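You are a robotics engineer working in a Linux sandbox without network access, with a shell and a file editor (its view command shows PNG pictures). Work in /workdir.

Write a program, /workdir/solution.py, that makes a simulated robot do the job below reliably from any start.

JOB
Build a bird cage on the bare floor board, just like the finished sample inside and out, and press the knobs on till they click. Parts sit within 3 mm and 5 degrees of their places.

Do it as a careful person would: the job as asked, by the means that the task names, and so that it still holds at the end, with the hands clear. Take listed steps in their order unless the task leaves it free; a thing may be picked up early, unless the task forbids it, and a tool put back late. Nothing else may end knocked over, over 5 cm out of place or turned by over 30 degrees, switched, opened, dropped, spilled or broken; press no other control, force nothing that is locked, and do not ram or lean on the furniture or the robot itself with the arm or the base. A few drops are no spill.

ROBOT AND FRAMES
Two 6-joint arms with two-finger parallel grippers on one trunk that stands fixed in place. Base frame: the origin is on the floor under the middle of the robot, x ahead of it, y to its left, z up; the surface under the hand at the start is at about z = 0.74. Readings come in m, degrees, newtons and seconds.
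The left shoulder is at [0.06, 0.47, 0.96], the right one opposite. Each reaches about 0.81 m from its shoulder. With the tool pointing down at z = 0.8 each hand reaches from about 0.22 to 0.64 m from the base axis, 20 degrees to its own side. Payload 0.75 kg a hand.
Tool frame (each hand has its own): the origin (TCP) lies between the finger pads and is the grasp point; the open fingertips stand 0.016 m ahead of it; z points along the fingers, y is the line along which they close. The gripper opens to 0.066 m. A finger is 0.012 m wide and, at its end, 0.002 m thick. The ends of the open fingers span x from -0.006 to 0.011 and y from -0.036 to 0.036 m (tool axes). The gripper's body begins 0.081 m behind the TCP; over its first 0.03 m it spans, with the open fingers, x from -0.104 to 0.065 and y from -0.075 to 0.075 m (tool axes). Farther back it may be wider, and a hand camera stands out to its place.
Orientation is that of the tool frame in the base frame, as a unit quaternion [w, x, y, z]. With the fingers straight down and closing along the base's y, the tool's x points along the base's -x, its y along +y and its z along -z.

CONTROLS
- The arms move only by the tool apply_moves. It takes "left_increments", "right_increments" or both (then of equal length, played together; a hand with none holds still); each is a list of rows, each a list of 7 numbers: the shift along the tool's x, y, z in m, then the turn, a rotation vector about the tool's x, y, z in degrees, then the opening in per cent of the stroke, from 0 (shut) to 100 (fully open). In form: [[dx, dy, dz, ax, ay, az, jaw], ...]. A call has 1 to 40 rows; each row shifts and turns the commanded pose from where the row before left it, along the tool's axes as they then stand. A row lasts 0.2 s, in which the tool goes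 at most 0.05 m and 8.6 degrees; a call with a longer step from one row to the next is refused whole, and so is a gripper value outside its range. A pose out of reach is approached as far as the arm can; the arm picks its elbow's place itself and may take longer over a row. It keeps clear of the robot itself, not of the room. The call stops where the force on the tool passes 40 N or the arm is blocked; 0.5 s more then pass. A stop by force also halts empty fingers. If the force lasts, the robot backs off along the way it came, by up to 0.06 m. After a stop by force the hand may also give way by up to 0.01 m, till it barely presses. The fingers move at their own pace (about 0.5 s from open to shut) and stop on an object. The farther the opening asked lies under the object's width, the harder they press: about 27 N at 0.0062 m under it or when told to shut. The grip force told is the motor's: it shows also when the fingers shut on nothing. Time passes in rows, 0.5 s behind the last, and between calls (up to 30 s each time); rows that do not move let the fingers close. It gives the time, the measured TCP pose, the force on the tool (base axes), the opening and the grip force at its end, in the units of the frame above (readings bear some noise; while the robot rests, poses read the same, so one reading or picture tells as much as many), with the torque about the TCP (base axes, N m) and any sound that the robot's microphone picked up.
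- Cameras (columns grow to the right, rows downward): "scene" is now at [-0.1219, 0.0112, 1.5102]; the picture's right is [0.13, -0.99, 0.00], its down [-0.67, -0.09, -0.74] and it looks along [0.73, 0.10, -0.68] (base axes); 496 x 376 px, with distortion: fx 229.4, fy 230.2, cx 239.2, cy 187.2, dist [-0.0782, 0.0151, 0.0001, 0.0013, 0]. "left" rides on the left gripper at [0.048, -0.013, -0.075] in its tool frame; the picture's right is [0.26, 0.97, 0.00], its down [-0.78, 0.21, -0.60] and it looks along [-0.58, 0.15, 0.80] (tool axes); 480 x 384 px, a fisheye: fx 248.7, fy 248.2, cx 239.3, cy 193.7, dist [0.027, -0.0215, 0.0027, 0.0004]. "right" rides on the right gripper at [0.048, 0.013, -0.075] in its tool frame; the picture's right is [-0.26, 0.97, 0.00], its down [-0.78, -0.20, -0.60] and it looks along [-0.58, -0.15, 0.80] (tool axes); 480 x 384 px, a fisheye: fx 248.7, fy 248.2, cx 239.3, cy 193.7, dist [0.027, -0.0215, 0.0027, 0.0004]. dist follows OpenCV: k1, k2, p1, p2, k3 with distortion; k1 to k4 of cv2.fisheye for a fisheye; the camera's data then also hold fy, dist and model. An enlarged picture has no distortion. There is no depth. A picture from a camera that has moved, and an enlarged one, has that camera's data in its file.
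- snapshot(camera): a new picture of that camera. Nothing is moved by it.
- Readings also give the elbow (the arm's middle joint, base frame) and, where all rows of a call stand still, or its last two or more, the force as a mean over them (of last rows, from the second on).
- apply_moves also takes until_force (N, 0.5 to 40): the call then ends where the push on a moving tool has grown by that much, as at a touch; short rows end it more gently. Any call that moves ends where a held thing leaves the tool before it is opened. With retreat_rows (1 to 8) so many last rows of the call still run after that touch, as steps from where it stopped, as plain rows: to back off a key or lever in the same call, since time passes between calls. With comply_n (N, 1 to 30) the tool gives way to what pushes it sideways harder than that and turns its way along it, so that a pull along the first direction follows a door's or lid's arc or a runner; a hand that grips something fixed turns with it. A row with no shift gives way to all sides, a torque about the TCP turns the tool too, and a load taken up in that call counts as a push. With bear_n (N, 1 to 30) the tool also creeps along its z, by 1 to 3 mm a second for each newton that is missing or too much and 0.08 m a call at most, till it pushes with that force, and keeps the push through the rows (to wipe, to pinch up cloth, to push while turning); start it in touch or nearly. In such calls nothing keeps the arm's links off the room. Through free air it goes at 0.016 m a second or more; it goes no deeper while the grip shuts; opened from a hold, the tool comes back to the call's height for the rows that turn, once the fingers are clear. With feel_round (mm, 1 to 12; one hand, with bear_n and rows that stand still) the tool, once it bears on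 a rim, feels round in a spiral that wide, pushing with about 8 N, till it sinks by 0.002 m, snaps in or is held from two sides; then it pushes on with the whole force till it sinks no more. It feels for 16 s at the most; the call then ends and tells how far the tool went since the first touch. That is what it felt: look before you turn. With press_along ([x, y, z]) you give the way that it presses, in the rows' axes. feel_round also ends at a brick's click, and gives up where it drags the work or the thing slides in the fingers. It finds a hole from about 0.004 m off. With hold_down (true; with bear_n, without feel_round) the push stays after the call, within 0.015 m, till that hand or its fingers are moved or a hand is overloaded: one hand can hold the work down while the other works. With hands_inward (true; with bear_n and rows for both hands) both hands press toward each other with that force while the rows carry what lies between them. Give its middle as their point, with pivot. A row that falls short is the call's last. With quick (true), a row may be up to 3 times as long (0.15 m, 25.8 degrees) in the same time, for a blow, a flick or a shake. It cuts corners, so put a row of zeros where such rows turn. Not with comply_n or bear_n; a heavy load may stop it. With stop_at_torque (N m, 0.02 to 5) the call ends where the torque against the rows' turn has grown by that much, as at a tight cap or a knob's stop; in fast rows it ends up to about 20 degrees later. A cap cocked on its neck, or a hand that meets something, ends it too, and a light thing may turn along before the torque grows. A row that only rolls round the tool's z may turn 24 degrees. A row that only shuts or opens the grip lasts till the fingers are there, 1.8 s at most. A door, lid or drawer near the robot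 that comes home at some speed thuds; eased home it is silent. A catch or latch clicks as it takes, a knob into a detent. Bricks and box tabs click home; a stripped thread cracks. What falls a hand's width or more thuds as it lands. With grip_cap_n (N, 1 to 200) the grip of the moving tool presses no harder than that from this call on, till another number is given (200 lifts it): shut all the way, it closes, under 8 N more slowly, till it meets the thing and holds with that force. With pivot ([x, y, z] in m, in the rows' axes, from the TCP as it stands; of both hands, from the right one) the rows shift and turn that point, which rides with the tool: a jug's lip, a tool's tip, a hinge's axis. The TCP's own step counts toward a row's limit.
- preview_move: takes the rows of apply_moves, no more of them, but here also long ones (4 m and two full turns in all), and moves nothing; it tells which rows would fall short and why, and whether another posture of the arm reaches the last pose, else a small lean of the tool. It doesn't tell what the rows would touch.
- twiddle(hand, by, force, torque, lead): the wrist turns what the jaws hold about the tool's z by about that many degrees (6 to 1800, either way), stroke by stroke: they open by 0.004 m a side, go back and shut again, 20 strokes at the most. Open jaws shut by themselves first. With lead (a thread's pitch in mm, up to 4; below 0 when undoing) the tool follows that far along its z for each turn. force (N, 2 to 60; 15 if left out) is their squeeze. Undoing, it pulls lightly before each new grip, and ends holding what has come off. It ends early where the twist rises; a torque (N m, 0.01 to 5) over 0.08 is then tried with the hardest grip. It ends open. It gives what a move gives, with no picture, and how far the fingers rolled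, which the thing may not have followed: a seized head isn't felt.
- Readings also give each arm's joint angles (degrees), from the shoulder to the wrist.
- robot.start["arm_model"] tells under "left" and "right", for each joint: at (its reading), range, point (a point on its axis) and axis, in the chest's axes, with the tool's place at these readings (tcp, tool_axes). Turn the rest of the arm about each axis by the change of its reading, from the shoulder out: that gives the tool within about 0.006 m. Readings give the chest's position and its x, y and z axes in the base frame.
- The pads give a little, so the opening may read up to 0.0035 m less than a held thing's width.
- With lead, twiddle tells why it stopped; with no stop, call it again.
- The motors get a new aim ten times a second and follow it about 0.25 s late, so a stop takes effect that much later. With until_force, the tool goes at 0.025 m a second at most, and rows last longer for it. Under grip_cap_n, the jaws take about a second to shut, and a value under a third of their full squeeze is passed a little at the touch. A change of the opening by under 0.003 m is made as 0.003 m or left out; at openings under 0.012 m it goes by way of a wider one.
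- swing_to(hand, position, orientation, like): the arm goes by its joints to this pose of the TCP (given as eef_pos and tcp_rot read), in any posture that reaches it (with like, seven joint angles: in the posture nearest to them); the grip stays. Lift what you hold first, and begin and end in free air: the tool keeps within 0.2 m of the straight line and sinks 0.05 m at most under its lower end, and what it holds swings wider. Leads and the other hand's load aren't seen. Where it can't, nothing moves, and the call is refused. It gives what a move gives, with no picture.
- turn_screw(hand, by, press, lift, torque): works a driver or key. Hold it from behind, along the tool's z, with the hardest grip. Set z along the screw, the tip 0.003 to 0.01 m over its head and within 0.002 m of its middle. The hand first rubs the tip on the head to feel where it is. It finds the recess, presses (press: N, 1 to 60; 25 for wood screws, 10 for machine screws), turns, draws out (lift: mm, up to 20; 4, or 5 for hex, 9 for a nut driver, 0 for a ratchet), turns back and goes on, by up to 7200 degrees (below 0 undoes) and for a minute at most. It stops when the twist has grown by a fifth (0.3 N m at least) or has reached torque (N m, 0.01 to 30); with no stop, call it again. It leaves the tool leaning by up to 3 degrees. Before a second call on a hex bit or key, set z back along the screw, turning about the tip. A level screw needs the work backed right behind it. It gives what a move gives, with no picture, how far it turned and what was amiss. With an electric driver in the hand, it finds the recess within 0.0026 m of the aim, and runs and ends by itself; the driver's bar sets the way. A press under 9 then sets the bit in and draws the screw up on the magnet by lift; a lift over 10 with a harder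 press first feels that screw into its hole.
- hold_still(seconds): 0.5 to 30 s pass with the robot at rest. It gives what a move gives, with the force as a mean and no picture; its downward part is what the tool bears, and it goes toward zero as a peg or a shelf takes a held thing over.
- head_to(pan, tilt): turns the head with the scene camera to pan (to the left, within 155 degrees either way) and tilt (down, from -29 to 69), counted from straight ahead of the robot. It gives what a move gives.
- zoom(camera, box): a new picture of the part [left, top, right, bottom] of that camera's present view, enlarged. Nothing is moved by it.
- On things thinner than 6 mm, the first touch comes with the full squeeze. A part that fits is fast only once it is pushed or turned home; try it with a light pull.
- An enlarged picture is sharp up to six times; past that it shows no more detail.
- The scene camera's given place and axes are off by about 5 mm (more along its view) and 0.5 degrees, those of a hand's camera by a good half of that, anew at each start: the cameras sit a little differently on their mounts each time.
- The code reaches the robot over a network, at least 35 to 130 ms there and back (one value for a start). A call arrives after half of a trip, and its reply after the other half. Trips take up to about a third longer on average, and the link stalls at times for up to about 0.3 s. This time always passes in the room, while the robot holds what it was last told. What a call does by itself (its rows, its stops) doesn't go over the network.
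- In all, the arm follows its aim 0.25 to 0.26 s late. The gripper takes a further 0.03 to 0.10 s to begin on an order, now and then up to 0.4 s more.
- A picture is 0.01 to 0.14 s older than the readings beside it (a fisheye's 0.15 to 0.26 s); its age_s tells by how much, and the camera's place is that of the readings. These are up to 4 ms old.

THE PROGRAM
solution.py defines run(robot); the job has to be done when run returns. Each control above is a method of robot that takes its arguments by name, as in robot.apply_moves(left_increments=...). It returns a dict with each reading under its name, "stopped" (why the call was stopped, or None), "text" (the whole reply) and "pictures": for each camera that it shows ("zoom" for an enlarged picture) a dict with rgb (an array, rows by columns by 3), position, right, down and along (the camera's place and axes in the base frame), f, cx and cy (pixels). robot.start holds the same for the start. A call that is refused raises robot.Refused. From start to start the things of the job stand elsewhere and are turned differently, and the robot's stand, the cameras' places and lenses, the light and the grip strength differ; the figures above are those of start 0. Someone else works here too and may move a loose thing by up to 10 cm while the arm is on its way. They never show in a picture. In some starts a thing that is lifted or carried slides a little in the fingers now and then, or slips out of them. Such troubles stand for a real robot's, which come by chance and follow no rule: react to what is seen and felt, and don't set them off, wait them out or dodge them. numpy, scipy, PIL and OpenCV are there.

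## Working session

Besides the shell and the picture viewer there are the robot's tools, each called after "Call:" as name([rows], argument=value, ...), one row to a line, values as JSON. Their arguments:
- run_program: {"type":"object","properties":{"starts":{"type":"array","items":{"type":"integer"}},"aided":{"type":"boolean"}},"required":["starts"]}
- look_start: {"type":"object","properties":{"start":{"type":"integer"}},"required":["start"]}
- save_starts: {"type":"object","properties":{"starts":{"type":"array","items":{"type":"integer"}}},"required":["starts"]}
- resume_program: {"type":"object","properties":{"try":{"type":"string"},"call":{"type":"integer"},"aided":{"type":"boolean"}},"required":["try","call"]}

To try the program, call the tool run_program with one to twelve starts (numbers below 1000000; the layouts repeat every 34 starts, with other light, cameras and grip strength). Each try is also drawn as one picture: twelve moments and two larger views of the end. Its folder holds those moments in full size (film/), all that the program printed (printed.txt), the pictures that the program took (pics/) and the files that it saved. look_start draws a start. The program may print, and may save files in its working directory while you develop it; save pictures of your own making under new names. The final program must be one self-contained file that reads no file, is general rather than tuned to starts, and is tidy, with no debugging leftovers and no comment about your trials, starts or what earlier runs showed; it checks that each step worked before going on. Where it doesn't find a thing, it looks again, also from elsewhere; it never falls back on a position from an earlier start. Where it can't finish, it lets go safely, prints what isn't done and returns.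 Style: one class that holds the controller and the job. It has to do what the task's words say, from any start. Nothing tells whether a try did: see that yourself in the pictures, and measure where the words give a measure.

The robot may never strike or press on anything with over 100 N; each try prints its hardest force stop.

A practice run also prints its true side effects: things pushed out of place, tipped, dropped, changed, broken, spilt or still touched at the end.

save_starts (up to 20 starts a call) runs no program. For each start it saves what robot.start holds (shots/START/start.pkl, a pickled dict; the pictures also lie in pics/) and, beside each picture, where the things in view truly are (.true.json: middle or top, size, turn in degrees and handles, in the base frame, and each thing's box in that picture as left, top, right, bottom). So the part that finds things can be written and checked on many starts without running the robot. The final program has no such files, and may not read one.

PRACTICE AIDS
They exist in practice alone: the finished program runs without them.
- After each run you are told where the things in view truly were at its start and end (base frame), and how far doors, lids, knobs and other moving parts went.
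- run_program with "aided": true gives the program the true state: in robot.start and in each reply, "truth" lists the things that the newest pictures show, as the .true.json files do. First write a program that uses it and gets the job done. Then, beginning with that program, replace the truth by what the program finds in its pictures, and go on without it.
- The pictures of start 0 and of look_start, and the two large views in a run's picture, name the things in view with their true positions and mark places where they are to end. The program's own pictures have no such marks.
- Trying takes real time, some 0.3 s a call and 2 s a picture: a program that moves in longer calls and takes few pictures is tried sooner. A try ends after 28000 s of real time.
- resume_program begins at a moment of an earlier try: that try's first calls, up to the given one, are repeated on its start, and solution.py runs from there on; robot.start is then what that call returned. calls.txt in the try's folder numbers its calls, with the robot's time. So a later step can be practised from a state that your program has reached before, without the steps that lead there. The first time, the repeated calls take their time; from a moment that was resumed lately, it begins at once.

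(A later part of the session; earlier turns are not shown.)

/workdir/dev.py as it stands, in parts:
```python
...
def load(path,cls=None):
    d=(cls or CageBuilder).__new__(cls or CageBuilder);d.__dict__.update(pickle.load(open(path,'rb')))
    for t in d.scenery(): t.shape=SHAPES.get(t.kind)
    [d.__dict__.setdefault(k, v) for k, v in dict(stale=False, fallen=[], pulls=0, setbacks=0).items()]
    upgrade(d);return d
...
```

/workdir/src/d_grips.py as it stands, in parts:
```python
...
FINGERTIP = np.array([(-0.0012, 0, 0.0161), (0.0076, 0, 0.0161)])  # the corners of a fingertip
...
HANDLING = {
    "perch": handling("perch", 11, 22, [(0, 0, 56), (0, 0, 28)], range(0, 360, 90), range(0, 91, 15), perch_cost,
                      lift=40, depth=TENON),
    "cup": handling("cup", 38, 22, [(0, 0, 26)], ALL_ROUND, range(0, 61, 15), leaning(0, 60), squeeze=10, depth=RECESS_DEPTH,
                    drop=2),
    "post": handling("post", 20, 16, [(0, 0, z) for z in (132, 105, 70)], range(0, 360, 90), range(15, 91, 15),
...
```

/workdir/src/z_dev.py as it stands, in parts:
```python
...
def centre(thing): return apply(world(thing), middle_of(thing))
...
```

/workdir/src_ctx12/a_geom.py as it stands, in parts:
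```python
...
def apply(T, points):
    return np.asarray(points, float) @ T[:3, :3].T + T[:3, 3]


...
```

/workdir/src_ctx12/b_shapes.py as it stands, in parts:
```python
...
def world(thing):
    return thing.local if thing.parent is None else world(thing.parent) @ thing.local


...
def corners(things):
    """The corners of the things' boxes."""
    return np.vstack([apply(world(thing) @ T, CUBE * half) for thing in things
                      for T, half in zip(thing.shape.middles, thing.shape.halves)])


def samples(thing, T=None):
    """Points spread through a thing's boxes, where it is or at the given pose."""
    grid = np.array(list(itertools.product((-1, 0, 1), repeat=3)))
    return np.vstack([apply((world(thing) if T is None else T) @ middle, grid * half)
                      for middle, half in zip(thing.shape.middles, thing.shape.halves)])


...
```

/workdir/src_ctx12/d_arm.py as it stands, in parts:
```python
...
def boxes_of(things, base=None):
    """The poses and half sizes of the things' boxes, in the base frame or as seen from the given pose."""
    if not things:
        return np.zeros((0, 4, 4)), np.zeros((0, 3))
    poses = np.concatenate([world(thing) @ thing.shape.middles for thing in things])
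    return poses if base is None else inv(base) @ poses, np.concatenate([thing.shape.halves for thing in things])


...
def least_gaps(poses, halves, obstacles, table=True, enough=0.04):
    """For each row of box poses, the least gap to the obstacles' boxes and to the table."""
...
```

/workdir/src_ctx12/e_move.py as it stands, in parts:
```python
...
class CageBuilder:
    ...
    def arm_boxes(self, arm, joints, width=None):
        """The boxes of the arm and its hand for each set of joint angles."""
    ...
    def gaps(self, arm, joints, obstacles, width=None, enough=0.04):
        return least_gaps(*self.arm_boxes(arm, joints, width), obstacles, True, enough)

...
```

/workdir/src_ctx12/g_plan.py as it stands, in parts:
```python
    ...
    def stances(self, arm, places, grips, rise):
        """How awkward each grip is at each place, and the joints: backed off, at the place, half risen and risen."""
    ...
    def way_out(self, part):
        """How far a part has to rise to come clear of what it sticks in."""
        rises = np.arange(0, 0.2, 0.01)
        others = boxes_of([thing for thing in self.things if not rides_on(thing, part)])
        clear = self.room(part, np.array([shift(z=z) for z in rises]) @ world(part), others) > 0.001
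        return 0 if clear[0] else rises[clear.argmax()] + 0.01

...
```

```bash
cd /workdir && cat src/h_job.py
```

```text
    # ------------------------------------------------------------ taking and putting down

    def confirm(self, thing):
        """Look at a thing that should be about where it is believed to be, and at what it stands with."""
        for arm in self.arms:
            if arm.held is thing:
                return self.sight(arm, [samples(thing)], 1, 5)
        lead = thing.parent or thing
        group = [thing] + [other for other in self.group_of(lead) if other is not thing and other in self.things]
        rolls = lead.kind == "knob" and lies(lead)
        loosen(self.belief, lead, (1.5, 1.5, 0), (0, 0, 5 if rolls else 0.5))
        views = self.views_of(samples(thing), group if thing is lead else [thing], 0.03)
        if rolls:
            good = self.best_of([thing], spun(thing, world(thing), 45), views, (4, 4, 0), (0, 0, 15), 0.45)
        else:
            good = self.match(views, group).good
        if not good and thing in self.loose_and_small():
            self.forget(thing)
            self.find(thing, views[::-1])
            found = thing in self.things
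            good = found and self.match(self.views_of(samples(thing), [thing], 0.03), [thing], fair_match(thing) + 0.15).good
            if not good and (found or self.setbacks):
                self.lose(thing)
        elif not good and thing is lead and thing.kind in RESTS:
            self.forget(thing)
        elif not good and (lead in (thing, self.board) or self.match(views, group[1:], 0.6).good):
            self.lose(thing)
        if not good:
            raise RuntimeError(f"the {thing.name} isn't where it was")
        return self.tell_ends(thing, views)

    def tell_ends(self, part, views):
        """After a mishap, check which end of the cup is the open one: its outline is the same either way."""
        if part.kind == "cup" and self.setbacks:
            self.best_of([part], [world(part), world(part) @ shift(z=CUP_HEIGHT * MM) @ about(1, 180)], views, 0.5, 0.5, 0.2)

    def approach(self, plan):
        """Bring the open fingers to just before their grip."""
        if not self.other(plan.arm).held:
            self.park(self.other(plan.arm))
        plan.arm.opening = plan.how.opening
        self.set_jaws(plan.arm, plan.how.opening, plan.how.squeeze)
        self.travel(plan.arm, plan.take)

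    def reach(self, plan):
        """Bring the fingers round a thing, after a last look at it."""
        arm, part = plan.arm, plan.part
        self.approach(plan)
        self.confirm(part)
        moved = difference(world(part) @ plan.grip, plan.start @ plan.grip)
        if length(moved[:3]) > 0.012 or length(moved[3:]) > 20 * DEG:
            raise RuntimeError(f"the {part.name} has moved")
        grip = world(part) @ plan.grip
        self.slide(arm, grip @ shift(z=-0.6 * BACK_OFF), grip)
        if not self.settle(arm, grip, [PINCH], 0.0012) and length(difference(world(arm.tool), grip)[:3]) > 0.004:
            raise RuntimeError(f"the fingers don't get round the {part.name}")

    def settle(self, arm, tool, points, tolerance, tries=3):
        """Correct the arm until points of the tool's frame are where they would be with the tool at this pose."""
        for attempt in range(tries + 1):
            if np.abs((apply(world(arm.tool), points) - apply(tool, points)) * (1, 1, 0.5)).max() < tolerance:
                return True
            if attempt < tries:
                self.slide(arm, tool, pace=0.1)
        return False

    def take(self, plan):
        """Grip a part and lift it, or take it over from the other hand, unless it is held already."""
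        arm, giver, part, how = plan.arm, self.other(plan.arm), plan.part, plan.how
        if arm.held is part:
            return
        self.reach(plan)
        if how.by_tips:
            self.slide(arm, shift(z=-0.006) @ world(arm.tool), pace=0.1, touching=True)  # down onto the wires
        self.set_jaws(arm, 0)
        if not -0.008 < arm.width - how.width < 0.007 or arm.width < 0.001:
            raise RuntimeError(f"the fingers missed the {part.name}")
        attach(part, arm.tool)
        arm.held, arm.grip_width, arm.failures = part, arm.width, 0
        # The pads square the part up and centre it between them.
        off = difference(pose(-PINCH) @ part.local @ plan.grip @ pose(PINCH), np.eye(4)) * (1, 0, 1, 0, 1, 0)
        part.local = pose(PINCH + off[:3], rot(off[3:])) @ pose(-PINCH) @ inv(plan.grip)
        self.slacken(arm, 3, afresh=True)
        if how.by_tips:
            loosen(self.belief, part, 0, (6, 0, 0), world(arm.tool), pivot=apply(world(arm.tool), FINGERTIP[0]))
        if giver.held is part:
            giver.held = None
            self.let_go(giver, giver.opening)
        else:
            self.slide(arm, shift(z=how.lift) @ world(arm.tool), pace=0.25, touching=True)
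            self.withdraw(arm)

    def hand_over(self, plan):
        self.setbacks += 1  # a detour, which must not go on for ever
        self.take(plan)
        self.travel(plan.arm, plan.hover)
        self.take(plan.onward)
        self.park(plan.arm)

    def slacken(self, arm, scale, afresh=False):
        """Allow for the held part to have slid and turned between the pads."""
        T = world(arm.tool)
        loosen(self.belief, arm.held, scale * np.array((0.5, 0.15, 0.5)), scale * np.array((0.25, 0.8, 0.25)), T, afresh,
               apply(T, PINCH))

    def sight(self, arm, patches, slack, tries=1):
        """See the held part anew together with the cage, round each patch of points.

        Of the ways in which it may have sunk and turned between the pads, at least so many are tried.
        """
        part, cage = arm.held, self.group_of(self.board)
        views = [view for points in patches for view in self.views_of(points, [part, *cage])]
        memory, best, score = remember(self.belief), None, 0
        down = unit(-world(arm.tool)[2, :3] * (1, 0, 1)) * MM
        for number, (sunk, turn, scale) in enumerate(((0, 0, slack), (0, 0, 5), (7, 0, 4), (14, 0, 4), (21, 0, 4), (0, 0, 12),
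                                                      (0, 20, 10), (0, -20, 10), (0, 40, 10), (0, -40, 10))):
            if number >= tries and score > (1.7 if number < 5 else 1.4) * fair_match(part):
                break
            part.local = pose(PINCH + sunk * down) @ about(1, turn) @ pose(-PINCH) @ part.local
            self.slacken(arm, scale)
            if number:
                self.match(views, [part])
            result = self.match(views, [part, *cage])
            worth = result.match[part.name] - bool(number) * 0.7 / np.sqrt(result.count[part.name] + 9) - abs(turn) / 300
            if result.good and worth > score:
                best, score, (hits, count) = remember(self.belief), worth, tally(result, cage)
            recall(self.belief, memory)
        if not best:
            raise RuntimeError(f"the {part.name} isn't seen in the fingers")
        if hits < 0.35 * count - 30:
            raise RuntimeError("the board isn't where it was")
        recall(self.belief, best)
        if tries > 1:
            self.tell_ends(part, views)

    @staticmethod
    def tool_for(arm, T):
        """The tool's pose that brings the held part to this one."""
        return T @ inv(arm.held.local)

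    def let_go(self, arm, width):
        """Open the fingers a little and back off along them."""
        if arm.held:
            attach(arm.held, None)
            arm.held = None
        arm.opening = width
        self.set_jaws(arm, width)
        self.slide(arm, world(arm.tool) @ shift(z=-BACK_OFF), touching=True)

    def put_down(self, plan):
        goal = plan.goal @ plan.grip
        self.travel(plan.arm, plan.hover)
        self.slide(plan.arm, shift(z=0.008) @ goal, shift(z=0.0005) @ goal, pace=0.25, touching=True)
        self.let_go(plan.arm, plan.how.opening)

    def shed(self, arm):
        """Lay down what a hand holds, any way up, so that it can be looked for and taken anew."""
        plan = self.plan_aside(arm.held, anyhow=True)
        if not np.isfinite(plan.cost):
            raise RuntimeError(f"there is no spot to lay the {arm.held.name} down")
        self.put_down(plan)
        self.lose(plan.part)

    def lay_aside(self, plan):
        part = plan.part
        self.take(plan)
        self.put_down(plan)
        put(part, at_rest(part, world(part)))
        loosen(self.belief, part, (3, 3, 0), (0, 0, 4), afresh=True)
        self.confirm(part)

    # ------------------------------------------------------------ dragging

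    def pull(self, plan):
        """Drag the board or a rack along the plan's path."""
        arm, thing = plan.arm, plan.part
        self.reach(plan)
        hooked = plan.how.opening < plan.how.width
        self.set_jaws(arm, plan.how.width + 0.008 if hooked else 0)
        grip = inv(world(thing)) @ world(arm.tool)
        tools = shift(z=-0.009 * hooked) @ plan.path @ grip  # a hook has to bear down, or it rides out of the recess
        end = tools[-1]
        self.slide(arm, shift(z=-0.009 * hooked) @ world(arm.tool), *tools, pace=0.4, touching=True)
        beyond = nudged(end, difference(end, world(arm.tool)) * (1, 1, 0, 0, 0, 1))  # the soft arm trails under the load
        if self.line(arm, beyond) is not None:
            self.slide(arm, beyond, pace=0.3, touching=True)
        self.slide(arm, world(arm.tool), touching=True)
        T, pivot = world(arm.tool) @ inv(grip), world(arm.tool)[:3, 3]
        put(thing, flat(*T[:2, 3], 0, heading(T[:, 0])) @ RESTS[thing.kind])
        self.let_go(arm, plan.how.opening)
        slips = pose(pivot) @ about(2, np.arange(-40, 41, 10)) @ pose(-pivot) @ world(thing)
        if not self.best_of(self.group_of(thing), slips, self.views_of(samples(thing), [thing], 0.04), (5, 5, 0), (0, 0, 4)):
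            self.forget(thing)

    def drag(self, thing, how, goal):
        """Lay a thing that is in the way aside, or else pull the board or a rack toward a goal."""
        sweep = self.sweep(thing, goal, how)
        plan = cheapest(self.plan_aside(part, swept(thing, sweep.path)) for part in sweep.in_way)
        if np.isfinite(plan.cost):
            return self.lay_aside(plan)
        # What stays in the way gets shoved along, so it must not come near the table's edge.
        safe = np.cumprod(self.on_table(sweep.path, samples(thing, np.eye(4))) > 0.08) if sweep.in_way else 1
        plan = self.plan_pull(thing, how, sweep.path[:None if np.all(safe) else max(safe.sum(), 2)])
        self.pulls += 1
        if not np.isfinite(plan.cost):
            raise RuntimeError(f"the {thing.name} can't be dragged within reach")
        self.pull(plan)
        for part in sweep.in_way:
            self.forget(part)
        return None

    def move_board(self):
        """Bring the board nearer to its site; if that takes many pulls, settle for a site with less turning."""
        if self.pulls in (5, 8, 11):
            self.site = self.building_site()
        nearer = pose(self.site[:3, 3], world(self.board)) if self.setbacks % 3 == 2 else self.pinch_site()
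        if nearer is None:
            self.drag(self.board, HANDLING["board"], self.site)
        else:
            self.drag(self.board, HANDLING["hooked board"], nearer)

    # ------------------------------------------------------------ fitting the parts

    def watch(self, arm, points, depth):
        """Bring the other hand's camera to where it sees the points from the side, clear of the arm's way."""
        way = [swept(part, [shift(z=-depth) @ world(part) @ shift(z=z) for z in (0, -BACK_OFF)])
               for part in arm.body[-3:]]

        def aslant(ways, _):
            return 2 * np.abs(ways[:, 0]) + 4 * np.abs(ways[:, 2] + 0.55)

        self.go_to_see(self.other(arm), points, preference=aslant, but=[arm.held, self.board],
                       keep_off=[np.concatenate(boxes) for boxes in zip(*way)])

    def beside_pegs(self, arm, plan):
        """Joint angles that hold a wall a little to one side of its place over the posts, clear of their pegs."""
        tools = [pose(0.022 * side * plan.goal[:3, 1]) @ self.links_at(arm, plan.hover)[6] for side in (1, -1)]
        joints = self.joints_for(arm, np.array(tools))[:, int(plan.hover[4] < 0)]
        return joints[np.nan_to_num(awkwardness(joints), nan=np.inf).argmin()]

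    def home_of(self, part, seated):
        """A part's pose when it is seated so on the board; the roof and the knobs go where their pegs stand."""
        T = world(self.board) @ seated
        if part.kind in ("roof", "knob"):
            pegs = np.array([apply(world(post), UP * PEG_TOP * MM)[:2] for post in self.placed("post")])
            T[:2, 3] = pegs.mean(0) if part.kind == "roof" else pegs[length(pegs - T[:2, 3]).argmin()]
        return T

    def fit_part(self, plan):
        """Take a part and put it in its place on the board."""
        arm, part, how = plan.arm, plan.part, plan.how
        seated = inv(world(self.board)) @ plan.goal
        self.take(plan)
        self.travel(arm, self.beside_pegs(arm, plan) if "wall" in part.kind else plan.hover)
        mouth = apply(shift(z=how.depth) @ world(self.board) @ seated, feet_of(part))
        self.watch(arm, mouth, how.hover + how.depth - how.drop)
        loosen(self.belief, self.board, (0.7, 0.7, 0), (0, 0, 0.3))
        self.sight(arm, [np.vstack([mouth, samples(part)])], 1, 5)
        slid = difference(inv(part.local), plan.grip)
        if length(slid[:3]) > 0.008 or length(slid[3:]) > 10 * DEG:
            raise RuntimeError(f"the {part.name} has slid in the fingers")
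        if "wall" in part.kind:
            self.thread_wall(arm, seated)
        else:
            self.plug(arm, seated, how.depth, mouth)
            self.slide(arm, self.tool_for(arm, shift(z=how.drop) @ self.home_of(part, seated)), pace=0.2, touching=True)
        self.let_go(arm, how.width + 0.01)
        self.seat(part, self.board, self.home_of(part, seated))
        plan.place.part, self.setbacks = part, 0
        self.confirm(part)

    def plug(self, arm, seated, depth, mouth):
        """Start the held part in its socket or on its pegs: try a short way, and look whether it has gone in."""
        part, feet = arm.held, feet_of(arm.held)

        def tool_at(height, aside=(0, 0)):
            return self.tool_for(arm, shift(*np.multiply(aside, MM), depth + height * MM) @ self.home_of(part, seated))

        def look(slack):
            self.sight(arm, [np.vstack([mouth, samples(part)])] + [mouth] * (part.kind in ("post", "perch")), slack)
            return apply(world(part), feet)[:, 2].max() - mouth[0, 2]

        for miss in ((0, 0), (0, 0), (1, 1), (-1, -1), (1, -1), (-1, 1), (0, 0)):
            self.slide(arm, tool_at(4, miss), pace=0.2)
            look(0.3)
            self.settle(arm, tool_at(3, miss), apply(part.local, feet), 0.0008)
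            self.slide(arm, tool_at(-7, miss), pace=0.12, touching=True)
            loosen(self.belief, self.board, (0.3, 0.3, 0), (0, 0, 0.1))
            height = look(2)
            off = inv(world(self.board) @ seated) @ world(part) #DEV
            print("   plug off", round(height / MM, 1), off[:3, 3] / MM, rotvec(off) / DEG, "tool", difference(world(arm.tool), tool_at(-7))[:3] / MM)
            if height < -0.0035:
                return
            self.slide(arm, shift(z=0.012) @ world(arm.tool), pace=0.2, touching=True)
        raise RuntimeError(f"the {part.name} doesn't go in")

    def thread_wall(self, arm, seated):
        """Bring the held wall into the grooves of its two posts, one corner after the other, and lower it level."""
        wall = arm.held
        half = wall.shape.halves[0, 0]
        feet = np.array([(-half, 0, 0), (half, 0, 0)])
        posts = [min(self.placed("post"), key=lambda post: length(post.local[:3, 3] - foot)) for foot in apply(seated, feet)]
        sides = [np.rint(post.local[:3, :3].T @ inward) for post, inward in zip(posts, (seated[:3, 0], -seated[:3, 0]))]

        def grooves():
            """The ends of the grooves' floors at the posts' tops, in the frame of the wall's place."""
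            return np.array([apply(inv(seated) @ post.local, (GROOVE_FLOOR * side + UP * POST_HEIGHT) * MM)
                             for post, side in zip(posts, sides)])

        def tool_at(heights, along=0.0, across=(0, 0)):
            """In mm: the corners' heights over the posts, the shift along the wall, and each corner's shift across."""
            ends = mouths + MM * np.c_[(0, 0), across, heights]
            way = unit(ends[1] - ends[0])
            side = unit(np.cross(UP, way))
            axes = np.array([way, side, np.cross(way, side)]).T
            return self.tool_for(arm, world(self.board) @ seated @ pose(ends.mean(0) + along * MM * way, axes))

        def look(slack, sway):
            """How far each corner stands clear of its groove's floor, aside from its middle, and above it (mm)."""
            for post in posts:
                loosen(self.belief, post, (0.1, 0.1, 0), (sway, sway, 0.3), world(post))
            self.sight(arm, [end + CUBE * 0.008 for end in apply(world(self.board) @ seated, grooves())], slack)
            offs = (apply(inv(world(self.board) @ seated) @ world(wall), feet) - grooves()) * [(1, 1, 1), (-1, 1, 1)] / MM
            print("   corners", offs.ravel(), "posts", (grooves() - mouths)[:, :2].ravel() / MM)
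            return offs

        def lowered(depth, leeway):
            """Lower the wall, and look: a corner that has left its groove runs down the post and pushes it aside."""
            self.slide(arm, tool_at((-depth, -depth)), pace=0.1 + depth / 900, touching=True)
            if depth > 20:
                self.settle(arm, tool_at((-depth, -depth)), apply(wall.local, feet), 0.001, 2)
            offs = look(1.5, 0.6 + depth / 100)
            return max(offs[:, 0].sum() - 2.7, np.abs(offs[:, 1]).max() - 1.6) < leeway and offs[:, 2].max() < 8 - depth

        mouths, entered = grooves(), 0
        self.slide(arm, tool_at((12, 12)), pace=0.15)
        for miss in (0, 0, 0, 0, 0.6, -0.6, 0, 1.2, -1.2, 0.6, -0.6, 0, 0):
            heights, along, across = (((3, 11), 1.3, (miss, 0)), ((-5, 3), -0.9, (0, miss)))[entered]
            self.slide(arm, tool_at(heights, along, across), pace=0.1, touching=bool(entered))
            look(0.3, 0.3)
            mouths[entered:] = grooves()[entered:]
            self.settle(arm, tool_at(heights, along, across), apply(wall.local, feet[[entered]]), 0.0006, 4)
            self.slide(arm, tool_at(np.subtract(heights, 8), along, across), pace=0.08, touching=True)
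            entered = int(np.sum(np.cumprod(look(1.5, 0.6)[:, 2] < -2)))
            if entered == 2:
                if lowered(18, 0.6):
                    if lowered(55, 1.8) and (lowered(95, 0.8) or lowered(95, 2.8)):
                        return
                    break
                self.slide(arm, tool_at((6, 6)), pace=0.15, touching=True)
                entered = 0
        raise RuntimeError(f"the {wall.name} doesn't go into its grooves")

    def begun(self):
        return any(place.part for place in self.places)

    def placed(self, kind):
        return [place.part for place in self.places if place.kind == kind and place.part]

    def press(self, place):
        """Push on a knob with the fingertips, harder each time, until it is heard to click."""
        knob, how, clicks = place.part, HANDLING["pressed knob"], self.clicks
        place.tries += 1
        plan = self.plan(knob, how, self.offers(knob, how), world(knob)[None], how.lift)
        if not np.isfinite(plan.cost):
            raise RuntimeError(f"no hand gets at the {knob.name} to press it")
        arm = plan.arm
        self.approach(plan)
        self.confirm(knob)
        top = world(knob) @ plan.grip
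        self.slide(arm, shift(z=0.004) @ top)
        self.settle(arm, shift(z=0.003) @ top, [PINCH], 0.0008)
        self.slide(arm, shift(z=-0.001) @ top, pace=0.08, touching=True)
        for force in (22, 29, 36):
            if self.clicks > clicks or self.slide(arm, shift(z=-0.003) @ top, pace=0.02, force=-force * UP, touching=True):
                break
            print("   press", force, difference(world(arm.tool), top)[:3] / MM, self.last[arm.name + "_force"])
        place.fast = self.clicks > clicks
        self.slide(arm, shift(z=0.006) @ top, pace=0.05, touching=True)
        self.let_go(arm, how.opening)

    def lean_of(self, place):
        """The upright pose of the post in this place, and how far its peg is seen to stand off from there."""
        post, cage = place.part, self.group_of(self.board)
        upright = min(self.goals(place, world(self.board)), key=lambda T: length(difference(T, world(post))[3:]))
        around = apply(upright, (CUBE * (20, 20, 50) + UP * (POST_HEIGHT - 20)) * MM)
        leans = [upright @ about(2, way) @ shift(x=0.01) @ about(1, angle) @ shift(x=-0.01) @ about(2, -way)
                 for angle in (0, 3, 6, 9, 13) for way in np.linspace(0, 360, 2 * angle + 1, endpoint=False)]
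        for closely in (False, True):  # a lean along the head's line of sight is easily mistaken
            if closely:
                self.look_closely(around, 0.2, [post])
            views = self.views_of(around, cage)
            if closely:
                self.match(views, [thing for thing in cage if thing is not post])
            seen = (self.best_of([post], [upright], views, 0.3, (0.6, 0.6, 2), 0.74)
                    or self.best_of([post], leans, views, 0.5, (1.2, 1.2, 2), lead_by=12))
            off = apply(inv(upright) @ world(post), UP * PEG_TOP * MM)[:2]
            self.park_both()
            if seen and (closely or length(off) < 0.0025):
                return upright, off
        self.lose(post)
        raise RuntimeError(f"the {post.name} isn't seen in its place")

    def leaning_post(self):
        """A plan to take a post that has jammed askew by its peg and stand it up; None if all stand upright."""
        self.park_both()
        self.confirm(self.board)
        leans = [(place, *self.lean_of(place)) for place in self.places if place.kind == "post"]
        print("   leans", np.array([lean[2] for lean in leans]).ravel() / MM)
        for place, upright, off in sorted(leans, key=lambda lean: (lean[0].tries, -length(lean[2]))):
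            if length(off) > 0.0025 and place.tries < 4:
                how = handling("post", 8, 20, [(0, 0, PEG_TOP - 8)], heading(off) + np.array((-120, -90, -60, 60, 90, 120)),
                               range(0, 76, 15), leaning(20, 80), lift=5)
                plan = self.plan(place.part, how, self.offers(place.part, how), upright[None], how.lift)
                if np.isfinite(plan.cost):
                    place.tries += 1
                    loosen(self.belief, place.part, 0.3, (0.7, 0.7, 1), upright)
                    return plan
        return None

    def straighten(self, plan):
        arm, post = plan.arm, plan.part
        self.reach(plan)
        self.set_jaws(arm, 0)
        if not 0.003 < arm.width < 0.011:
            raise RuntimeError(f"the fingers missed the peg of the {post.name}")
        self.slide(arm, plan.goal @ inv(world(post)) @ world(arm.tool), pace=0.12, touching=True)
        self.seat(post, self.board, plan.goal)
        self.let_go(arm, plan.how.opening)

    # ------------------------------------------------------------ the job

    def next_step(self):
        """Do the next thing that is to be done."""
        held = [arm.held for arm in self.arms if arm.held]
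        if self.board not in self.things:
            raise RuntimeError("the board isn't found")
        for arm in self.arms:
            if len(arm.visited) < 4:
                return self.calibrate(arm)
            if arm.held and arm.failures >= (2 if arm.held.kind in ("knob", "cup") else 4):
                arm.failures -= 1
                return self.shed(arm)
        if self.site is None:
            self.search()
            self.site = self.building_site()
            for rack in self.racks:
                rack.home = world(rack).copy()
        if not self.begun() and not held:
            if self.displacement(world(self.board), self.site) > 0.3 + 0.06 * self.pulls:
                return self.move_board()
            plan = self.plan_clearing()
            if plan:
                return self.lay_aside(plan)
        for rack in self.racks:
            emptied = all(part.parent is self.board for part in self.parts if part.rack is rack)
            if emptied and rack.kind in HANDLING and self.displacement(world(rack), rack.home) > 1.2 and not held:
                return self.drag(rack, HANDLING[rack.kind], rack.home)
        for place in self.places:
            if place.part and not place.fast and place.tries < 3 and not held:
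                return self.press(place)
        places = next(filter(None, ([place for place in self.places if place.kind in stage and not place.part]
                                    for stage in STAGES)))
        parts = [part for part in self.parts if part in self.things and part.parent is not self.board
                 and any(place.kind == part.kind for place in places)]
        parts = [part for part in parts if part in held] or parts
        if "wall" in places[0].kind or places[0].kind == "roof":
            # A part that has stuck on its way in may be what holds the posts askew.
            stuck = [part for part in parts if part.parent is None and any(place for _, place in self.seats_near(part))]
            plan = cheapest(plan for part in stuck for plan in self.plans_for(part, places))
            if np.isfinite(plan.cost):
                return self.take(plan)
            plan = self.leaning_post()
            if plan:
                return self.straighten(plan)
        if not parts:
            self.gather()
            self.search()
            raise RuntimeError(f"no {places[0].kind} was at hand")
        plan = self.first_of([part for part in parts if part.parent is None] or parts, places)
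        if plan.cost > 3 and plan.part.kind in RESTS:
            aside = self.plan_aside(plan.part)
            if aside.cost < plan.cost + 1:
                with self.supposing([(plan.part, at_rest(plan.part, aside.goal))]):
                    later = cheapest(self.plans_for(plan.part, places)).cost
                if later + 2 < plan.cost or (plan.cost > 12 and plan.part.kind == "knob" and not lies(plan.part)):
                    return self.lay_aside(aside)
        if plan.cost > 6 and all(part is plan.part for part in held):
            passing = self.plan_handover(plan.part, [place for place in places if place.kind == plan.part.kind])
            rack = plan.part.parent
            if min(plan.cost, passing.cost) > 8 and rack and rack.kind in HANDLING:
                nearer = self.rack_site(plan.part)
                if nearer is not None:
                    return self.drag(rack, HANDLING[rack.kind], nearer)
            if passing.cost + 3 < plan.cost:
                return self.hand_over(passing)
        if not np.isfinite(plan.cost):
            if plan.part.parent is None:
                self.lose(plan.part)
            raise RuntimeError(f"the {plan.part.name} can't be brought to its place")
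        return self.fit_part(plan)

    def withdraw(self, arm):
        """Lift what a hand holds out of where it sticks, or else open the fingers and back them off."""
        if arm.held:
            part, rise = arm.held, self.way_out(arm.held)
            if rise and self.line(arm, shift(z=rise) @ world(arm.tool)) is None:
                self.let_go(arm, arm.opening)
                self.lose(part)
                raise RuntimeError(f"the {part.name} can't be lifted out with this grip")
            if rise:
                self.slide(arm, shift(z=rise) @ world(arm.tool), pace=0.2, touching=True)
        elif self.gaps(arm, arm.joints[None], self.obstacles(arm))[0] < 0.008 or arm.jaw == 0:
            self.let_go(arm, arm.opening)

    def attempt(self, step, *arguments):
        """Run a step, and tell whether it worked."""
        try:
            step(*arguments)
        except (RuntimeError, ValueError, IndexError, self.robot.Refused) as trouble:
            print(trouble)
            return False
        return True

    def recover(self):
        """Get the hands clear after a step has failed."""
        self.setbacks += 1
        for arm in self.arms:
            arm.failures += 1
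            self.attempt(self.withdraw, arm)
            if not arm.held:
                self.attempt(self.park, arm)

    def retire(self, arm):
        """Lay down what a hand still holds, and take the arm away."""
        if arm.held:
            self.shed(arm)
        self.park(arm)

    def finished(self):
        return all(place.part and (place.fast or place.tries >= 3) for place in self.places)

    def build(self):
        """Go on step by step until the cage stands or nothing helps any more, and tell how it has ended."""
        for _ in range(120):
            if self.setbacks > 16 or self.finished():
                break
            if not (self.attempt(self.review) and (self.finished() or self.attempt(self.next_step))):
                self.recover()
        for arm in self.arms:
            if not self.attempt(self.retire, arm):
                self.attempt(self.withdraw, arm)
                self.attempt(self.retire, arm)
        undone = [f"a {place.kind} isn't in its place" if not place.part else f"the {place.part.name} hasn't clicked"
                  for place in self.places if not (place.part and place.fast)]
        print("Not done: " + "; ".join(undone) if undone else "The cage is built.")
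```

```bash
cd /workdir && cat src/d_grips.py; cat dev.py; grep -n "def gaps" -A22 src/e_move.py; grep -n "def obstacles" -A12 src/e_move.py; grep -n "def arm_boxes" -A22 src/e_move.py; grep -n "def least_gaps" -A28 src/*.py; grep -n "TABLE_REACH" src/*.py
```

```text
# ---------------------------------------------------------------- how each thing is held

PINCH = np.array([0.0028, 0, 0.0055])  # the middle of the pads in the tool's frame
FINGERTIP = np.array([(-0.0012, 0, 0.0161), (0.0076, 0, 0.0161)])  # the corners of a fingertip
BACK_OFF = 0.045
ALL_ROUND = range(0, 360, 15)


def handling(kind, width, spare, points, azimuths, tilts, cost, uprights=(np.eye(4),), shallow=0, by_tips=False,
             squeeze=200, lift=30, hover=26, depth=0, drop=0):
    """A thing's grips: at points, closing across each azimuth, leaning by each tilt, and either way round.

    The middle of the pads comes to the point, or with by_tips the lower corner of the fingertips. In mm: the thing's
    width there, how much wider the jaws open, how much nearer to the fingertips than usual it is held, how far it is
    lifted when taken, how high over its place it is first held, how deep it goes in, and how far it slides home by its
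    own weight.
    """
    tools, costs = [], []
    for point, upright, azimuth, tilt, roll in itertools.product(points, uprights, azimuths, tilts, (0, 180)):
        turn = about(2, azimuth) @ about(1, 180 - tilt) @ about(2, roll)
        middle = FINGERTIP[apply(turn, FINGERTIP)[:, 2].argmin()] if by_tips else PINCH + UP * shallow * MM
        tools.append(pose(np.multiply(point, MM)) @ upright @ turn @ pose(-middle))
        costs.append(cost(point, azimuth, tilt) if tilt > 0 or roll == 0 else np.inf)
    tools, costs = np.array(tools), np.array(costs)
    own = SHAPES[kind].middles, SHAPES[kind].halves
    free = least_gaps(tools[:, None] @ SHAPES["hand"].middles, SHAPES["hand"].halves, own, table=False) > 0.006
    free &= np.isfinite(costs)
    return SimpleNamespace(width=width * MM, opening=(width + spare) * MM, squeeze=squeeze, depth=depth * MM,
                           lift=lift * MM, hover=hover * MM, drop=drop * MM, by_tips=by_tips, tools=tools[free],
                           costs=costs[free])


def leaning(best, leeway):
    return lambda point, azimuth, tilt: ((tilt - best) / leeway) ** 2


def perch_cost(point, azimuth, tilt):
    """The fingers straddle the perch's bar, or else reach in under it from the side."""
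    under = point[2] < 50
    return (tilt / 90) ** 2 + 0.7 * under if azimuth % 180 or (under and tilt >= 45) else np.inf


def rim_of(half):
    """Poses on both faces of a wall's stiles and rails, with x along the wood and y inward.

    They lean so that the outer finger comes lower: it then still catches the wood if the wall tips under the inner one.
    """
    spots = [((side * (half - 6), 0, z), (-side, 0, 0)) for side in (1, -1) for z in (30, 55, 94, 119)]
    spots += [((x * half, 0, z), (0, 0, side)) for side, z in ((1, 6.5), (-1, WALL_HEIGHT - 6.5)) for x in (-0.42, 0.42)]
    return [pose(np.multiply(spot, MM), face) @ about(2, heading(inward @ face[:3, :3]) - 90) @ about(0, 11) @ shift(z=3 * MM)
            for spot, inward in spots for face in about(0, (90, -90))]


def wall_handlings(kind, half, offsets):
    """A wall is held by its top rail, and let go in its grooves before it is home: held lower down, its corners would
    lever the posts over. Lying flat, it has to be pinched by its rim, which is a weak grip."""
    return {kind: handling(kind, 6, 18, [(x, 0, 141) for x in offsets], (0, 180), range(0, 71, 10),
                           lambda point, azimuth, tilt: (point[0] / 55) ** 2 + (tilt / 70) ** 2,
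                           lift=46, hover=12, depth=POST_HEIGHT, drop=55),
            "lying " + kind: handling(kind, 12, 10, [(0, 0, 0)], (0, 180), range(0, 46, 15),
                                      lambda point, azimuth, tilt: 8 + (tilt / 30) ** 2, rim_of(half), by_tips=True)}


def hand_boxes(tools, width):
    """The boxes of a hand with its fingers so wide apart, for each pose of the tool."""
    parts = [(SHAPES["hand"], 0), (SHAPES["finger 1"], width / 2), (SHAPES["finger -1"], -width / 2)]
    return (tools[:, None] @ np.concatenate([shift(y=y) @ part.middles for part, y in parts]),
            np.concatenate([part.halves for part, _ in parts]))


def hand_gaps(grip, how, others, other_how):
    """The least gap between a hand at a grip and one at each of the other grips, as they open and back off in turn."""
    def states(tools, way):
        return [hand_boxes(tools @ shift(z=z), width) for z, width in
                ((0, way.width), (0, way.opening), (-BACK_OFF / 3, way.opening))]

    ours, theirs = [heaped(*boxes) for boxes in states(grip[None], how)], states(others, other_how)
    return np.min([least_gaps(*theirs[j], ours[i], False, 0.02) for i, j in ((0, 0), (0, 1), (0, 2), (1, 0), (2, 0))], 0)


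def cheapest(plans):
    return min(plans, key=lambda plan: plan.cost, default=SimpleNamespace(cost=np.inf))


HANDLING = {
    "perch": handling("perch", 11, 22, [(0, 0, 56), (0, 0, 28)], range(0, 360, 90), range(0, 91, 15), perch_cost,
                      lift=40, depth=TENON),
    "cup": handling("cup", 38, 22, [(0, 0, 26)], ALL_ROUND, range(0, 61, 15), leaning(0, 60), squeeze=10, depth=RECESS_DEPTH,
                    drop=2),
    "post": handling("post", 20, 16, [(0, 0, z) for z in (132, 105, 70)], range(0, 360, 90), range(15, 91, 15),
                     lambda point, azimuth, tilt: ((tilt - 40) / 80) ** 2 + 0.5 * (point[2] < 100), lift=40,
                     depth=TENON),
    "roof": handling("roof", 23, 24, [(0, 0, 27)], ALL_ROUND, range(0, 61, 15), leaning(0, 60), depth=PEG_TOP - POST_HEIGHT),
    "knob": handling("knob", 21, 20, [(0, 0, 13)], range(0, 360, 90), range(0, 121, 10), leaning(45, 80), shallow=5,
                     hover=16, depth=16),
    **wall_handlings("short wall", 62, range(-40, 41, 20)),
    **wall_handlings("long wall", 102, range(-75, 76, 25)),
    **wall_handlings("door wall", 102, range(-75, 76, 25)),
    # A part that is only to be laid down elsewhere, or handed to the other arm, may be taken in more ways.
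    "lying knob": handling("knob", 24.5, 23.5, [(0, 0, 13)], ALL_ROUND, range(0, 71, 14), uprights=[about(1, -90)], shallow=5,
                           cost=lambda point, azimuth, tilt: (tilt / 80) ** 2 + abs(wrap(azimuth, 180)) / 60),
    "upturned knob": handling("knob", 21, 20, [(0, 0, 13)], range(0, 360, 45), range(120, 181, 15), leaning(150, 80), shallow=5),
    "lying cup": handling("cup", 38, 12, [(0, 0, 8)], ALL_ROUND, range(45, 181, 15), leaning(150, 90), shallow=4, squeeze=10),
    "lying post": handling("post", 20, 16, [(0, 0, z) for z in (25, 75, 125)], range(0, 360, 90), range(30, 151, 15),
                           leaning(90, 80), shallow=5),
    "lying perch": handling("perch", 11, 18, [(0, 0, 24)], (0, 180), range(45, 151, 15), leaning(90, 80), shallow=6),
    "pressed knob": handling("knob", 6, 0, [(0, 0, KNOB_LENGTH - 0.5)], ALL_ROUND, range(8, 70, 10), leaning(15, 40),
                             by_tips=True, lift=5),
    # The board is dragged by the strip beside the cup's recess; fingers that spread in the recess can't turn it.
    "board": handling("board", 55, 10, [(97.5, 0, 0)], (90, 270), range(0, 51, 10), leaning(0, 40), shallow=2.5),
    "hooked board": handling("board", 30, -24, [(*RECESS, -3)], ALL_ROUND, range(0, 46, 15), leaning(0, 35), shallow=6),
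    "wall rack": handling("wall rack", 16, 20, [(x, y, 16) for x in (-45, 45) for y in (-115, -70, -35, 0)], (90, 270),
                          range(0, 61, 15), leaning(15, 60))}
STAGES = (("cup",), ("post", "perch"), ("short wall", "door wall", "long wall"), ("roof",), ("knob",))


def handlings(kind):
    return [HANDLING[name] for name in (kind, "lying " + kind, "upturned " + kind) if name in HANDLING]


import pickle,sys,time,glob,json
exec(''.join(open(f).read() for f in sorted(glob.glob('/workdir/src/[a-h]_*.py'))+['/workdir/src/z_dev.py']))
from lay import layout
from mont import mont
_src=open('/workdir/dev_old.py').read()
exec(_src[_src.index('def cam_T'):_src.index('def draw(')]);exec(_src[_src.index('def pics('):])
class Refused(Exception): pass
def offline(s,cls=None):
    return (cls or CageBuilder)(SimpleNamespace(start=pickle.load(open(f'/workdir/shots/{s}/start.pkl','rb')),Refused=Refused))
def load(path,cls=None):
    d=(cls or CageBuilder).__new__(cls or CageBuilder);d.__dict__.update(pickle.load(open(path,'rb')))
    for t in d.scenery(): t.shape=SHAPES.get(t.kind)
    [d.__dict__.setdefault(k, v) for k, v in dict(stale=False, fallen=[], pulls=0, setbacks=0).items()]
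    upgrade(d);return d
def draw_boxes(im,view,things,scale,col=(255,255,0)):
    for T,h in zip(*boxes_of(things)):
        C=np.array(list(itertools.product(*zip(-h,h))))
        for i in range(8):
            for j in(1,2,4):
                if not i&j:
                    X=apply(T,np.linspace(C[i],C[i|j],8));k=in_picture(view,X,-200)
                    if k.all(): cv2.polylines(im,[(((pixels(view,X)+.5)*scale-.5)*16).astype(np.int32)],False,col,1,cv2.LINE_AA,4)
    return im
def saved(run,k):
    "k-th picture from the end of a run, as lens"
    f=sorted(glob.glob(f'/workdir/runs/{run}/pics/*.png'))[k] if isinstance(k,int) else glob.glob(f'/workdir/runs/{run}/pics/{k}*.png')[0]
    l=json.load(open(f[:-3]+'json'));l['rgb']=cv2.imread(f)[...,::-1].copy();return l
def topview(d,extra=(),size=420,text=''):
    im=np.full((size*7//13,size,3),255,np.uint8);k=size/1.3
    P=lambda X:np.c_[(0.65-X[:,1])*k,(0.9-X[:,0])*k].astype(np.int32)
    for t,T,c in [(t,world(t),(0,0,200) if t.kind=='knob' else (0,0,0)) for t in d.things]+[(t,T,(0,160,0)) for t,T in extra]:
        for M,h in zip(t.shape.middles,t.shape.halves): cv2.polylines(im,[cv2.convexHull(P(apply(T@M,CUBE*h)))],True,c,1)
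        if t.kind=='board': cv2.circle(im,tuple(map(int,P(apply(T,[(0.052,0,0)]))[0])),6,c,1)
    cv2.polylines(im,[P(np.array([(d.edge(y),y,0) for y in(-.65,.65)]))],False,(200,0,0),1)
    cv2.putText(im,text,(3,12),0,.45,(0,0,0))
    return im
DROPS=[]
def pic_of(run,n):
    "lens of the picture taken by call n"
    calls=[l.split() for l in open(f'/workdir/runs/{run}/calls.txt')]
    k=sum(1 for c in calls if int(c[0])<=n and c[3] in('zoom','snapshot'))
    f=sorted(glob.glob(f'/workdir/runs/{run}/pics/*.png'),key=lambda f:int(f.split('/')[-1].split('_')[0]))[2+k];l=json.load(open(f[:-3]+'json'));l['rgb']=cv2.imread(f)[...,::-1].copy()
    for key in('position','right','down','along'): l[key]=np.array(l[key])
    return l
def view_at(d,run,n):
    l=pic_of(run,n);cam=min([d.head]+[a.camera for a in d.arms],key=lambda c:length(world(c)[:3,3]-l['position']))
    return d.view_of(cam,l)
131:    def gaps(self, arm, joints, obstacles, width=None, enough=0.04):
132-        return least_gaps(*self.arm_boxes(arm, joints, width), obstacles, True, enough)
133-
134-    def loaded_gaps(self, arm, joints, obstacles):
135-        gaps = self.gaps(arm, joints, obstacles)
136-        if arm.held:
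137-            poses = self.links_at(arm, joints)[:, 6:] @ arm.held.local @ arm.held.shape.middles
138-            gaps = np.minimum(gaps, least_gaps(poses, arm.held.shape.halves, obstacles))
139-        return gaps
140-
141-    def exits(self, arm, joints):
142-        """Joint angles that lead up and out of a posture."""
143-        T = self.links_at(arm, joints)[6]
144-        tools = [shift(z=up) @ T @ shift(z=-back) for up in (0.03, 0.07, 0.12, 0.18, 0.25) for back in (0, 0.06)]
145-        lifted = self.joints_for(arm, np.array(tools))[:, int(joints[4] < 0)]
146-        raised = joints - np.outer((8, 16, 24, 34), (0, 1, -0.5, 0, 0, 0))
147-        return np.vstack([lifted[np.isfinite(awkwardness(lifted))], raised])
148-
149-    def route(self, arm, goal, margin=0.02):
150-        """Joint angles to pass through on a free way to the goal, from a random road map that is checked lazily."""
151-        obstacles, ends = self.obstacles(arm), np.array([arm.joints, goal])
152-        end_gaps = self.loaded_gaps(arm, ends, obstacles)
153-        ups = self.links_at(arm, ends)[:, 6, 2, :3]
116:    def obstacles(self, arm, but=(), other_arm=True):
117-        things = self.things + (self.other(arm).body if other_arm else [])
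118-        return boxes_of([thing for thing in things if thing is not arm.held and thing not in but])
119-
120-    def arm_boxes(self, arm, joints, width=None):
121-        """The boxes of the arm and its hand for each set of joint angles."""
122-        links = self.links_at(arm, joints)
123-        width = np.broadcast_to(max(arm.width, arm.jaw * STROKE / 100) if width is None else width, len(links))
124-        carriers = [links[:, k] for k, kind in enumerate(LINK_KINDS) if kind] + [links[:, 6]]
125-        for side in (1, -1):
126-            carriers.append(links[:, 6].copy())
127-            carriers[-1][:, :3, 3] += side * width[:, None] / 2 * links[:, 6, :3, 1]
128-        poses = np.concatenate([T[:, None] @ part.shape.middles for T, part in zip(carriers, arm.body)], 1)
120:    def arm_boxes(self, arm, joints, width=None):
121-        """The boxes of the arm and its hand for each set of joint angles."""
122-        links = self.links_at(arm, joints)
123-        width = np.broadcast_to(max(arm.width, arm.jaw * STROKE / 100) if width is None else width, len(links))
124-        carriers = [links[:, k] for k, kind in enumerate(LINK_KINDS) if kind] + [links[:, 6]]
125-        for side in (1, -1):
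126-            carriers.append(links[:, 6].copy())
127-            carriers[-1][:, :3, 3] += side * width[:, None] / 2 * links[:, 6, :3, 1]
128-        poses = np.concatenate([T[:, None] @ part.shape.middles for T, part in zip(carriers, arm.body)], 1)
129-        return poses, np.concatenate([part.shape.halves for part in arm.body])
130-
131-    def gaps(self, arm, joints, obstacles, width=None, enough=0.04):
132-        return least_gaps(*self.arm_boxes(arm, joints, width), obstacles, True, enough)
133-
134-    def loaded_gaps(self, arm, joints, obstacles):
135-        gaps = self.gaps(arm, joints, obstacles)
136-        if arm.held:
137-            poses = self.links_at(arm, joints)[:, 6:] @ arm.held.local @ arm.held.shape.middles
138-            gaps = np.minimum(gaps, least_gaps(poses, arm.held.shape.halves, obstacles))
139-        return gaps
140-
141-    def exits(self, arm, joints):
142-        """Joint angles that lead up and out of a posture."""
src/d_arm.py:85:def least_gaps(poses, halves, obstacles, table=True, enough=0.04):
src/d_arm.py-86-    """For each row of box poses, the least gap to the obstacles' boxes and to the table."""
src/d_arm.py-87-    gaps = np.full(len(poses), enough)
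src/d_arm.py-88-    if table:
src/d_arm.py-89-        gaps = np.minimum(gaps, (poses[..., 2, 3] - np.sum(np.abs(poses[..., 2, :3]) * halves, -1)).min(1) - TABLE_Z)
src/d_arm.py-90-    middles, radii = poses[..., :3, 3], length(halves) + enough
src/d_arm.py-91-    pairs = [np.zeros((0, 3), int)]
src/d_arm.py-92-    for k, (T, half) in enumerate(zip(*obstacles)):
src/d_arm.py-93-        near = np.argwhere(length(np.maximum(np.abs((middles - T[:3, 3]) @ T[:3, :3]) - half, 0)) < radii)
src/d_arm.py-94-        pairs.append(np.c_[near, np.full(len(near), k)])
src/d_arm.py-95-    row, box, other = np.concatenate(pairs).T
src/d_arm.py-96-    if len(row):
src/d_arm.py-97-        np.minimum.at(gaps, row, box_gaps(poses[row, box], halves[box], obstacles[0][other], obstacles[1][other]))
src/d_arm.py-98-    return gaps
src/d_arm.py-99-
src/d_arm.py-100-
src/d_arm.py-101-def nearness(nodes, spot):
src/d_arm.py-102-    """A cost for the straight way between each two nodes that grows as it passes near a blocked spot."""
src/d_arm.py-103-    products = (nodes - spot) @ (nodes - spot).T
src/d_arm.py-104-    squares = np.diag(products)[:, None]
src/d_arm.py-105-    spans, ahead = squares + squares.T - 2 * products + 1e-9, squares - products
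src/d_arm.py-106-    part = np.clip(ahead / spans, 0, 1)
src/d_arm.py-107-    return 0.1 * np.exp(-(squares - 2 * part * ahead + part * part * spans) / 0.08 ** 2)
src/d_arm.py-108-
src/d_arm.py-109-
src/b_shapes.py:130:TABLE_REACH = (1.0, 0.72)  # how far ahead and to either side things are looked for
src/c_vision.py:346:            inside[own] = (x > edge(y) - 0.01) & (x < TABLE_REACH[0]) & (np.abs(y) < TABLE_REACH[1])
```

```bash
cd /workdir && cat > t187b.py <<'E'
from dev import *
d=load('runs/054_start187/fail443.pkl')
w=next(p for p in d.parts if p.kind=='long wall')
if w not in d.things: d.things.append(w)
how=HANDLING['lying long wall']; arm=d.arms[0]
print(d.way_out(w), samples(w)[:,2].min())
(c,),(j,)=d.stances(arm, world(w)[None], how.tools, max(how.lift,d.way_out(w)))
able=np.isfinite(c); J=j[able]
way=np.concatenate([J,(J[:,:2]+J[:,1:3])/2],1)
widths=np.tile([how.opening]*2+[how.width]*2+[how.opening,how.width],len(way))
empty=boxes_of([d.sample])
g=d.gaps(arm,way.reshape(-1,6),empty,widths,0.018).reshape(len(way),-1)
print('table only',np.sort(g.min(1))[::-1][:20]*1000)
for t in d.things:
    if t is w: continue
    g=least_gaps(*d.arm_boxes(arm,way.reshape(-1,6),widths),boxes_of([t]),False,0.018).reshape(len(way),-1).min(1)
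    if g.min()<0.002: print(t.name,(g<0.0012).sum(),len(g), centre(t))
print([ (round(p[2]*1000,1)) for p in corners([w])])
T=world(w)[None]@how.tools[able]
print(np.round(np.unique(np.round(apply(T,FINGERTIP)[...,2].min(1)*1000)),1))
E
python3 t187b.py; grep -n "ROBOT\|long wall" runs/054_start187/*.txt | tail -15
```

```text
0 0.7394164993882393
table only [18. 18. 18. 18. 18. 18. 18. 18. 18. 18. 18. 18. 18. 18. 18. 18. 18. 18. 18. 18.]
platform 64 162 [-0.05  0.    0.42]
board 1 162 [0.41 0.05 0.75]
post 2 of the post rack 19 162 [0.36 0.17 0.84]
post 5 of the post rack 34 162 [0.49 0.14 0.84]
wall rack 10 162 [0.51 0.41 0.76]
short wall 1 of the wall rack 15 162 [0.42 0.46 0.82]
door wall 3 of the wall rack 49 162 [0.55 0.39 0.82]
cup 2 162 [0.41 0.1  0.76]
knob 4 14 162 [0.33 0.37 0.75]
short wall 2 of the wall rack 45 162 [0.42 0.15 0.83]
[np.float64(746.0), np.float64(768.1), np.float64(740.1), np.float64(762.2), np.float64(745.4), np.float64(767.4), np.float64(739.4), np.float64(761.5)]
runs/054_start187/printed.txt:580:  [g@616] long wall 4/wallR scene 0.83@[361 256 747] 0.82@[369 258 740] 0.82@[365 261 738] 0.2s
runs/054_start187/printed.txt:581:  [g@619] long wall 4/wallR left+scene 0.73@[364 255 748] 0.71@[360 256 752] 0.70@[359 255 755] 0.6s
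runs/054_start187/printed.txt:582:  [g@619] long wall 4/wallR scene+left 0.74@[361 255 750] 0.70@[360 256 752] 0.70@[365 255 746] 0.6s
runs/054_start187/printed.txt:583:  [298@619] best_of left+scene long wall 4/wallR n=8 worth 159.17 at [359.36 255.21 753.47] 168 0.6s
runs/054_start187/printed.txt:584:== @619 [298] fallen long wall 4/wallR [359.36 255.21 753.47] up [-0.   -0.99  0.15]
runs/054_start187/printed.txt:592:the long wall 4 of the wall rack can't be brought to its place
runs/054_start187/printed.txt:597:  [g@629] long wall 4/wallR scene 0.60@[351 251 764] 0.56@[367 258 742] 0.56@[366 258 743] 0.3s
runs/054_start187/printed.txt:598:  [g@629] long wall 4/wallR scene 0.40@[ 280 -200  795] 0.36@[ 294 -211  786] 0.36@[ 324 -268  751] 0.2s
runs/054_start187/printed.txt:599:  [g@629] long wall 4/wallR scene 0.85@[357 253 757] 0.82@[358 256 753] 0.78@[362 255 751] 0.2s
runs/054_start187/printed.txt:600:  [g@632] long wall 4/wallR left+scene 0.69@[358 256 754] 0.67@[362 256 750] 0.65@[364 255 748] 0.5s
runs/054_start187/printed.txt:601:  [g@632] long wall 4/wallR scene+left 0.68@[359 255 753] 0.67@[359 255 749] 0.66@[361 256 751] 0.6s
runs/054_start187/printed.txt:602:  [305@632] best_of left+scene long wall 4/wallR n=8 worth 194.99 at [359.12 254.86 754.06] -12 0.6s
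runs/054_start187/printed.txt:603:== @632 [305] fallen long wall 4/wallR [359.12 254.86 754.06] up [0.   0.99 0.15]
runs/054_start187/printed.txt:611:the long wall 4 of the wall rack can't be brought to its place
runs/054_start187/printed.txt:612:Not done: a short wall isn't in its place; a door wall isn't in its place; a long wall isn't in its place; a roof isn't in its place; a knob isn't in its place; a knob isn't in its place; a knob isn't in its place; a knob isn't in its placeTraceback (most recent call last):
  File "/workdir/t187b.py", line 20, in <module>
    print(np.round(np.unique(np.round(apply(T,FINGERTIP)[...,2].min(1)*1000)),1))
                                      ~~~~~^^^^^^^^^^^^^
  File "<string>", line 66, in apply
ValueError: operands could not be broadcast together with shapes (4,2,3) (3,4) 
```

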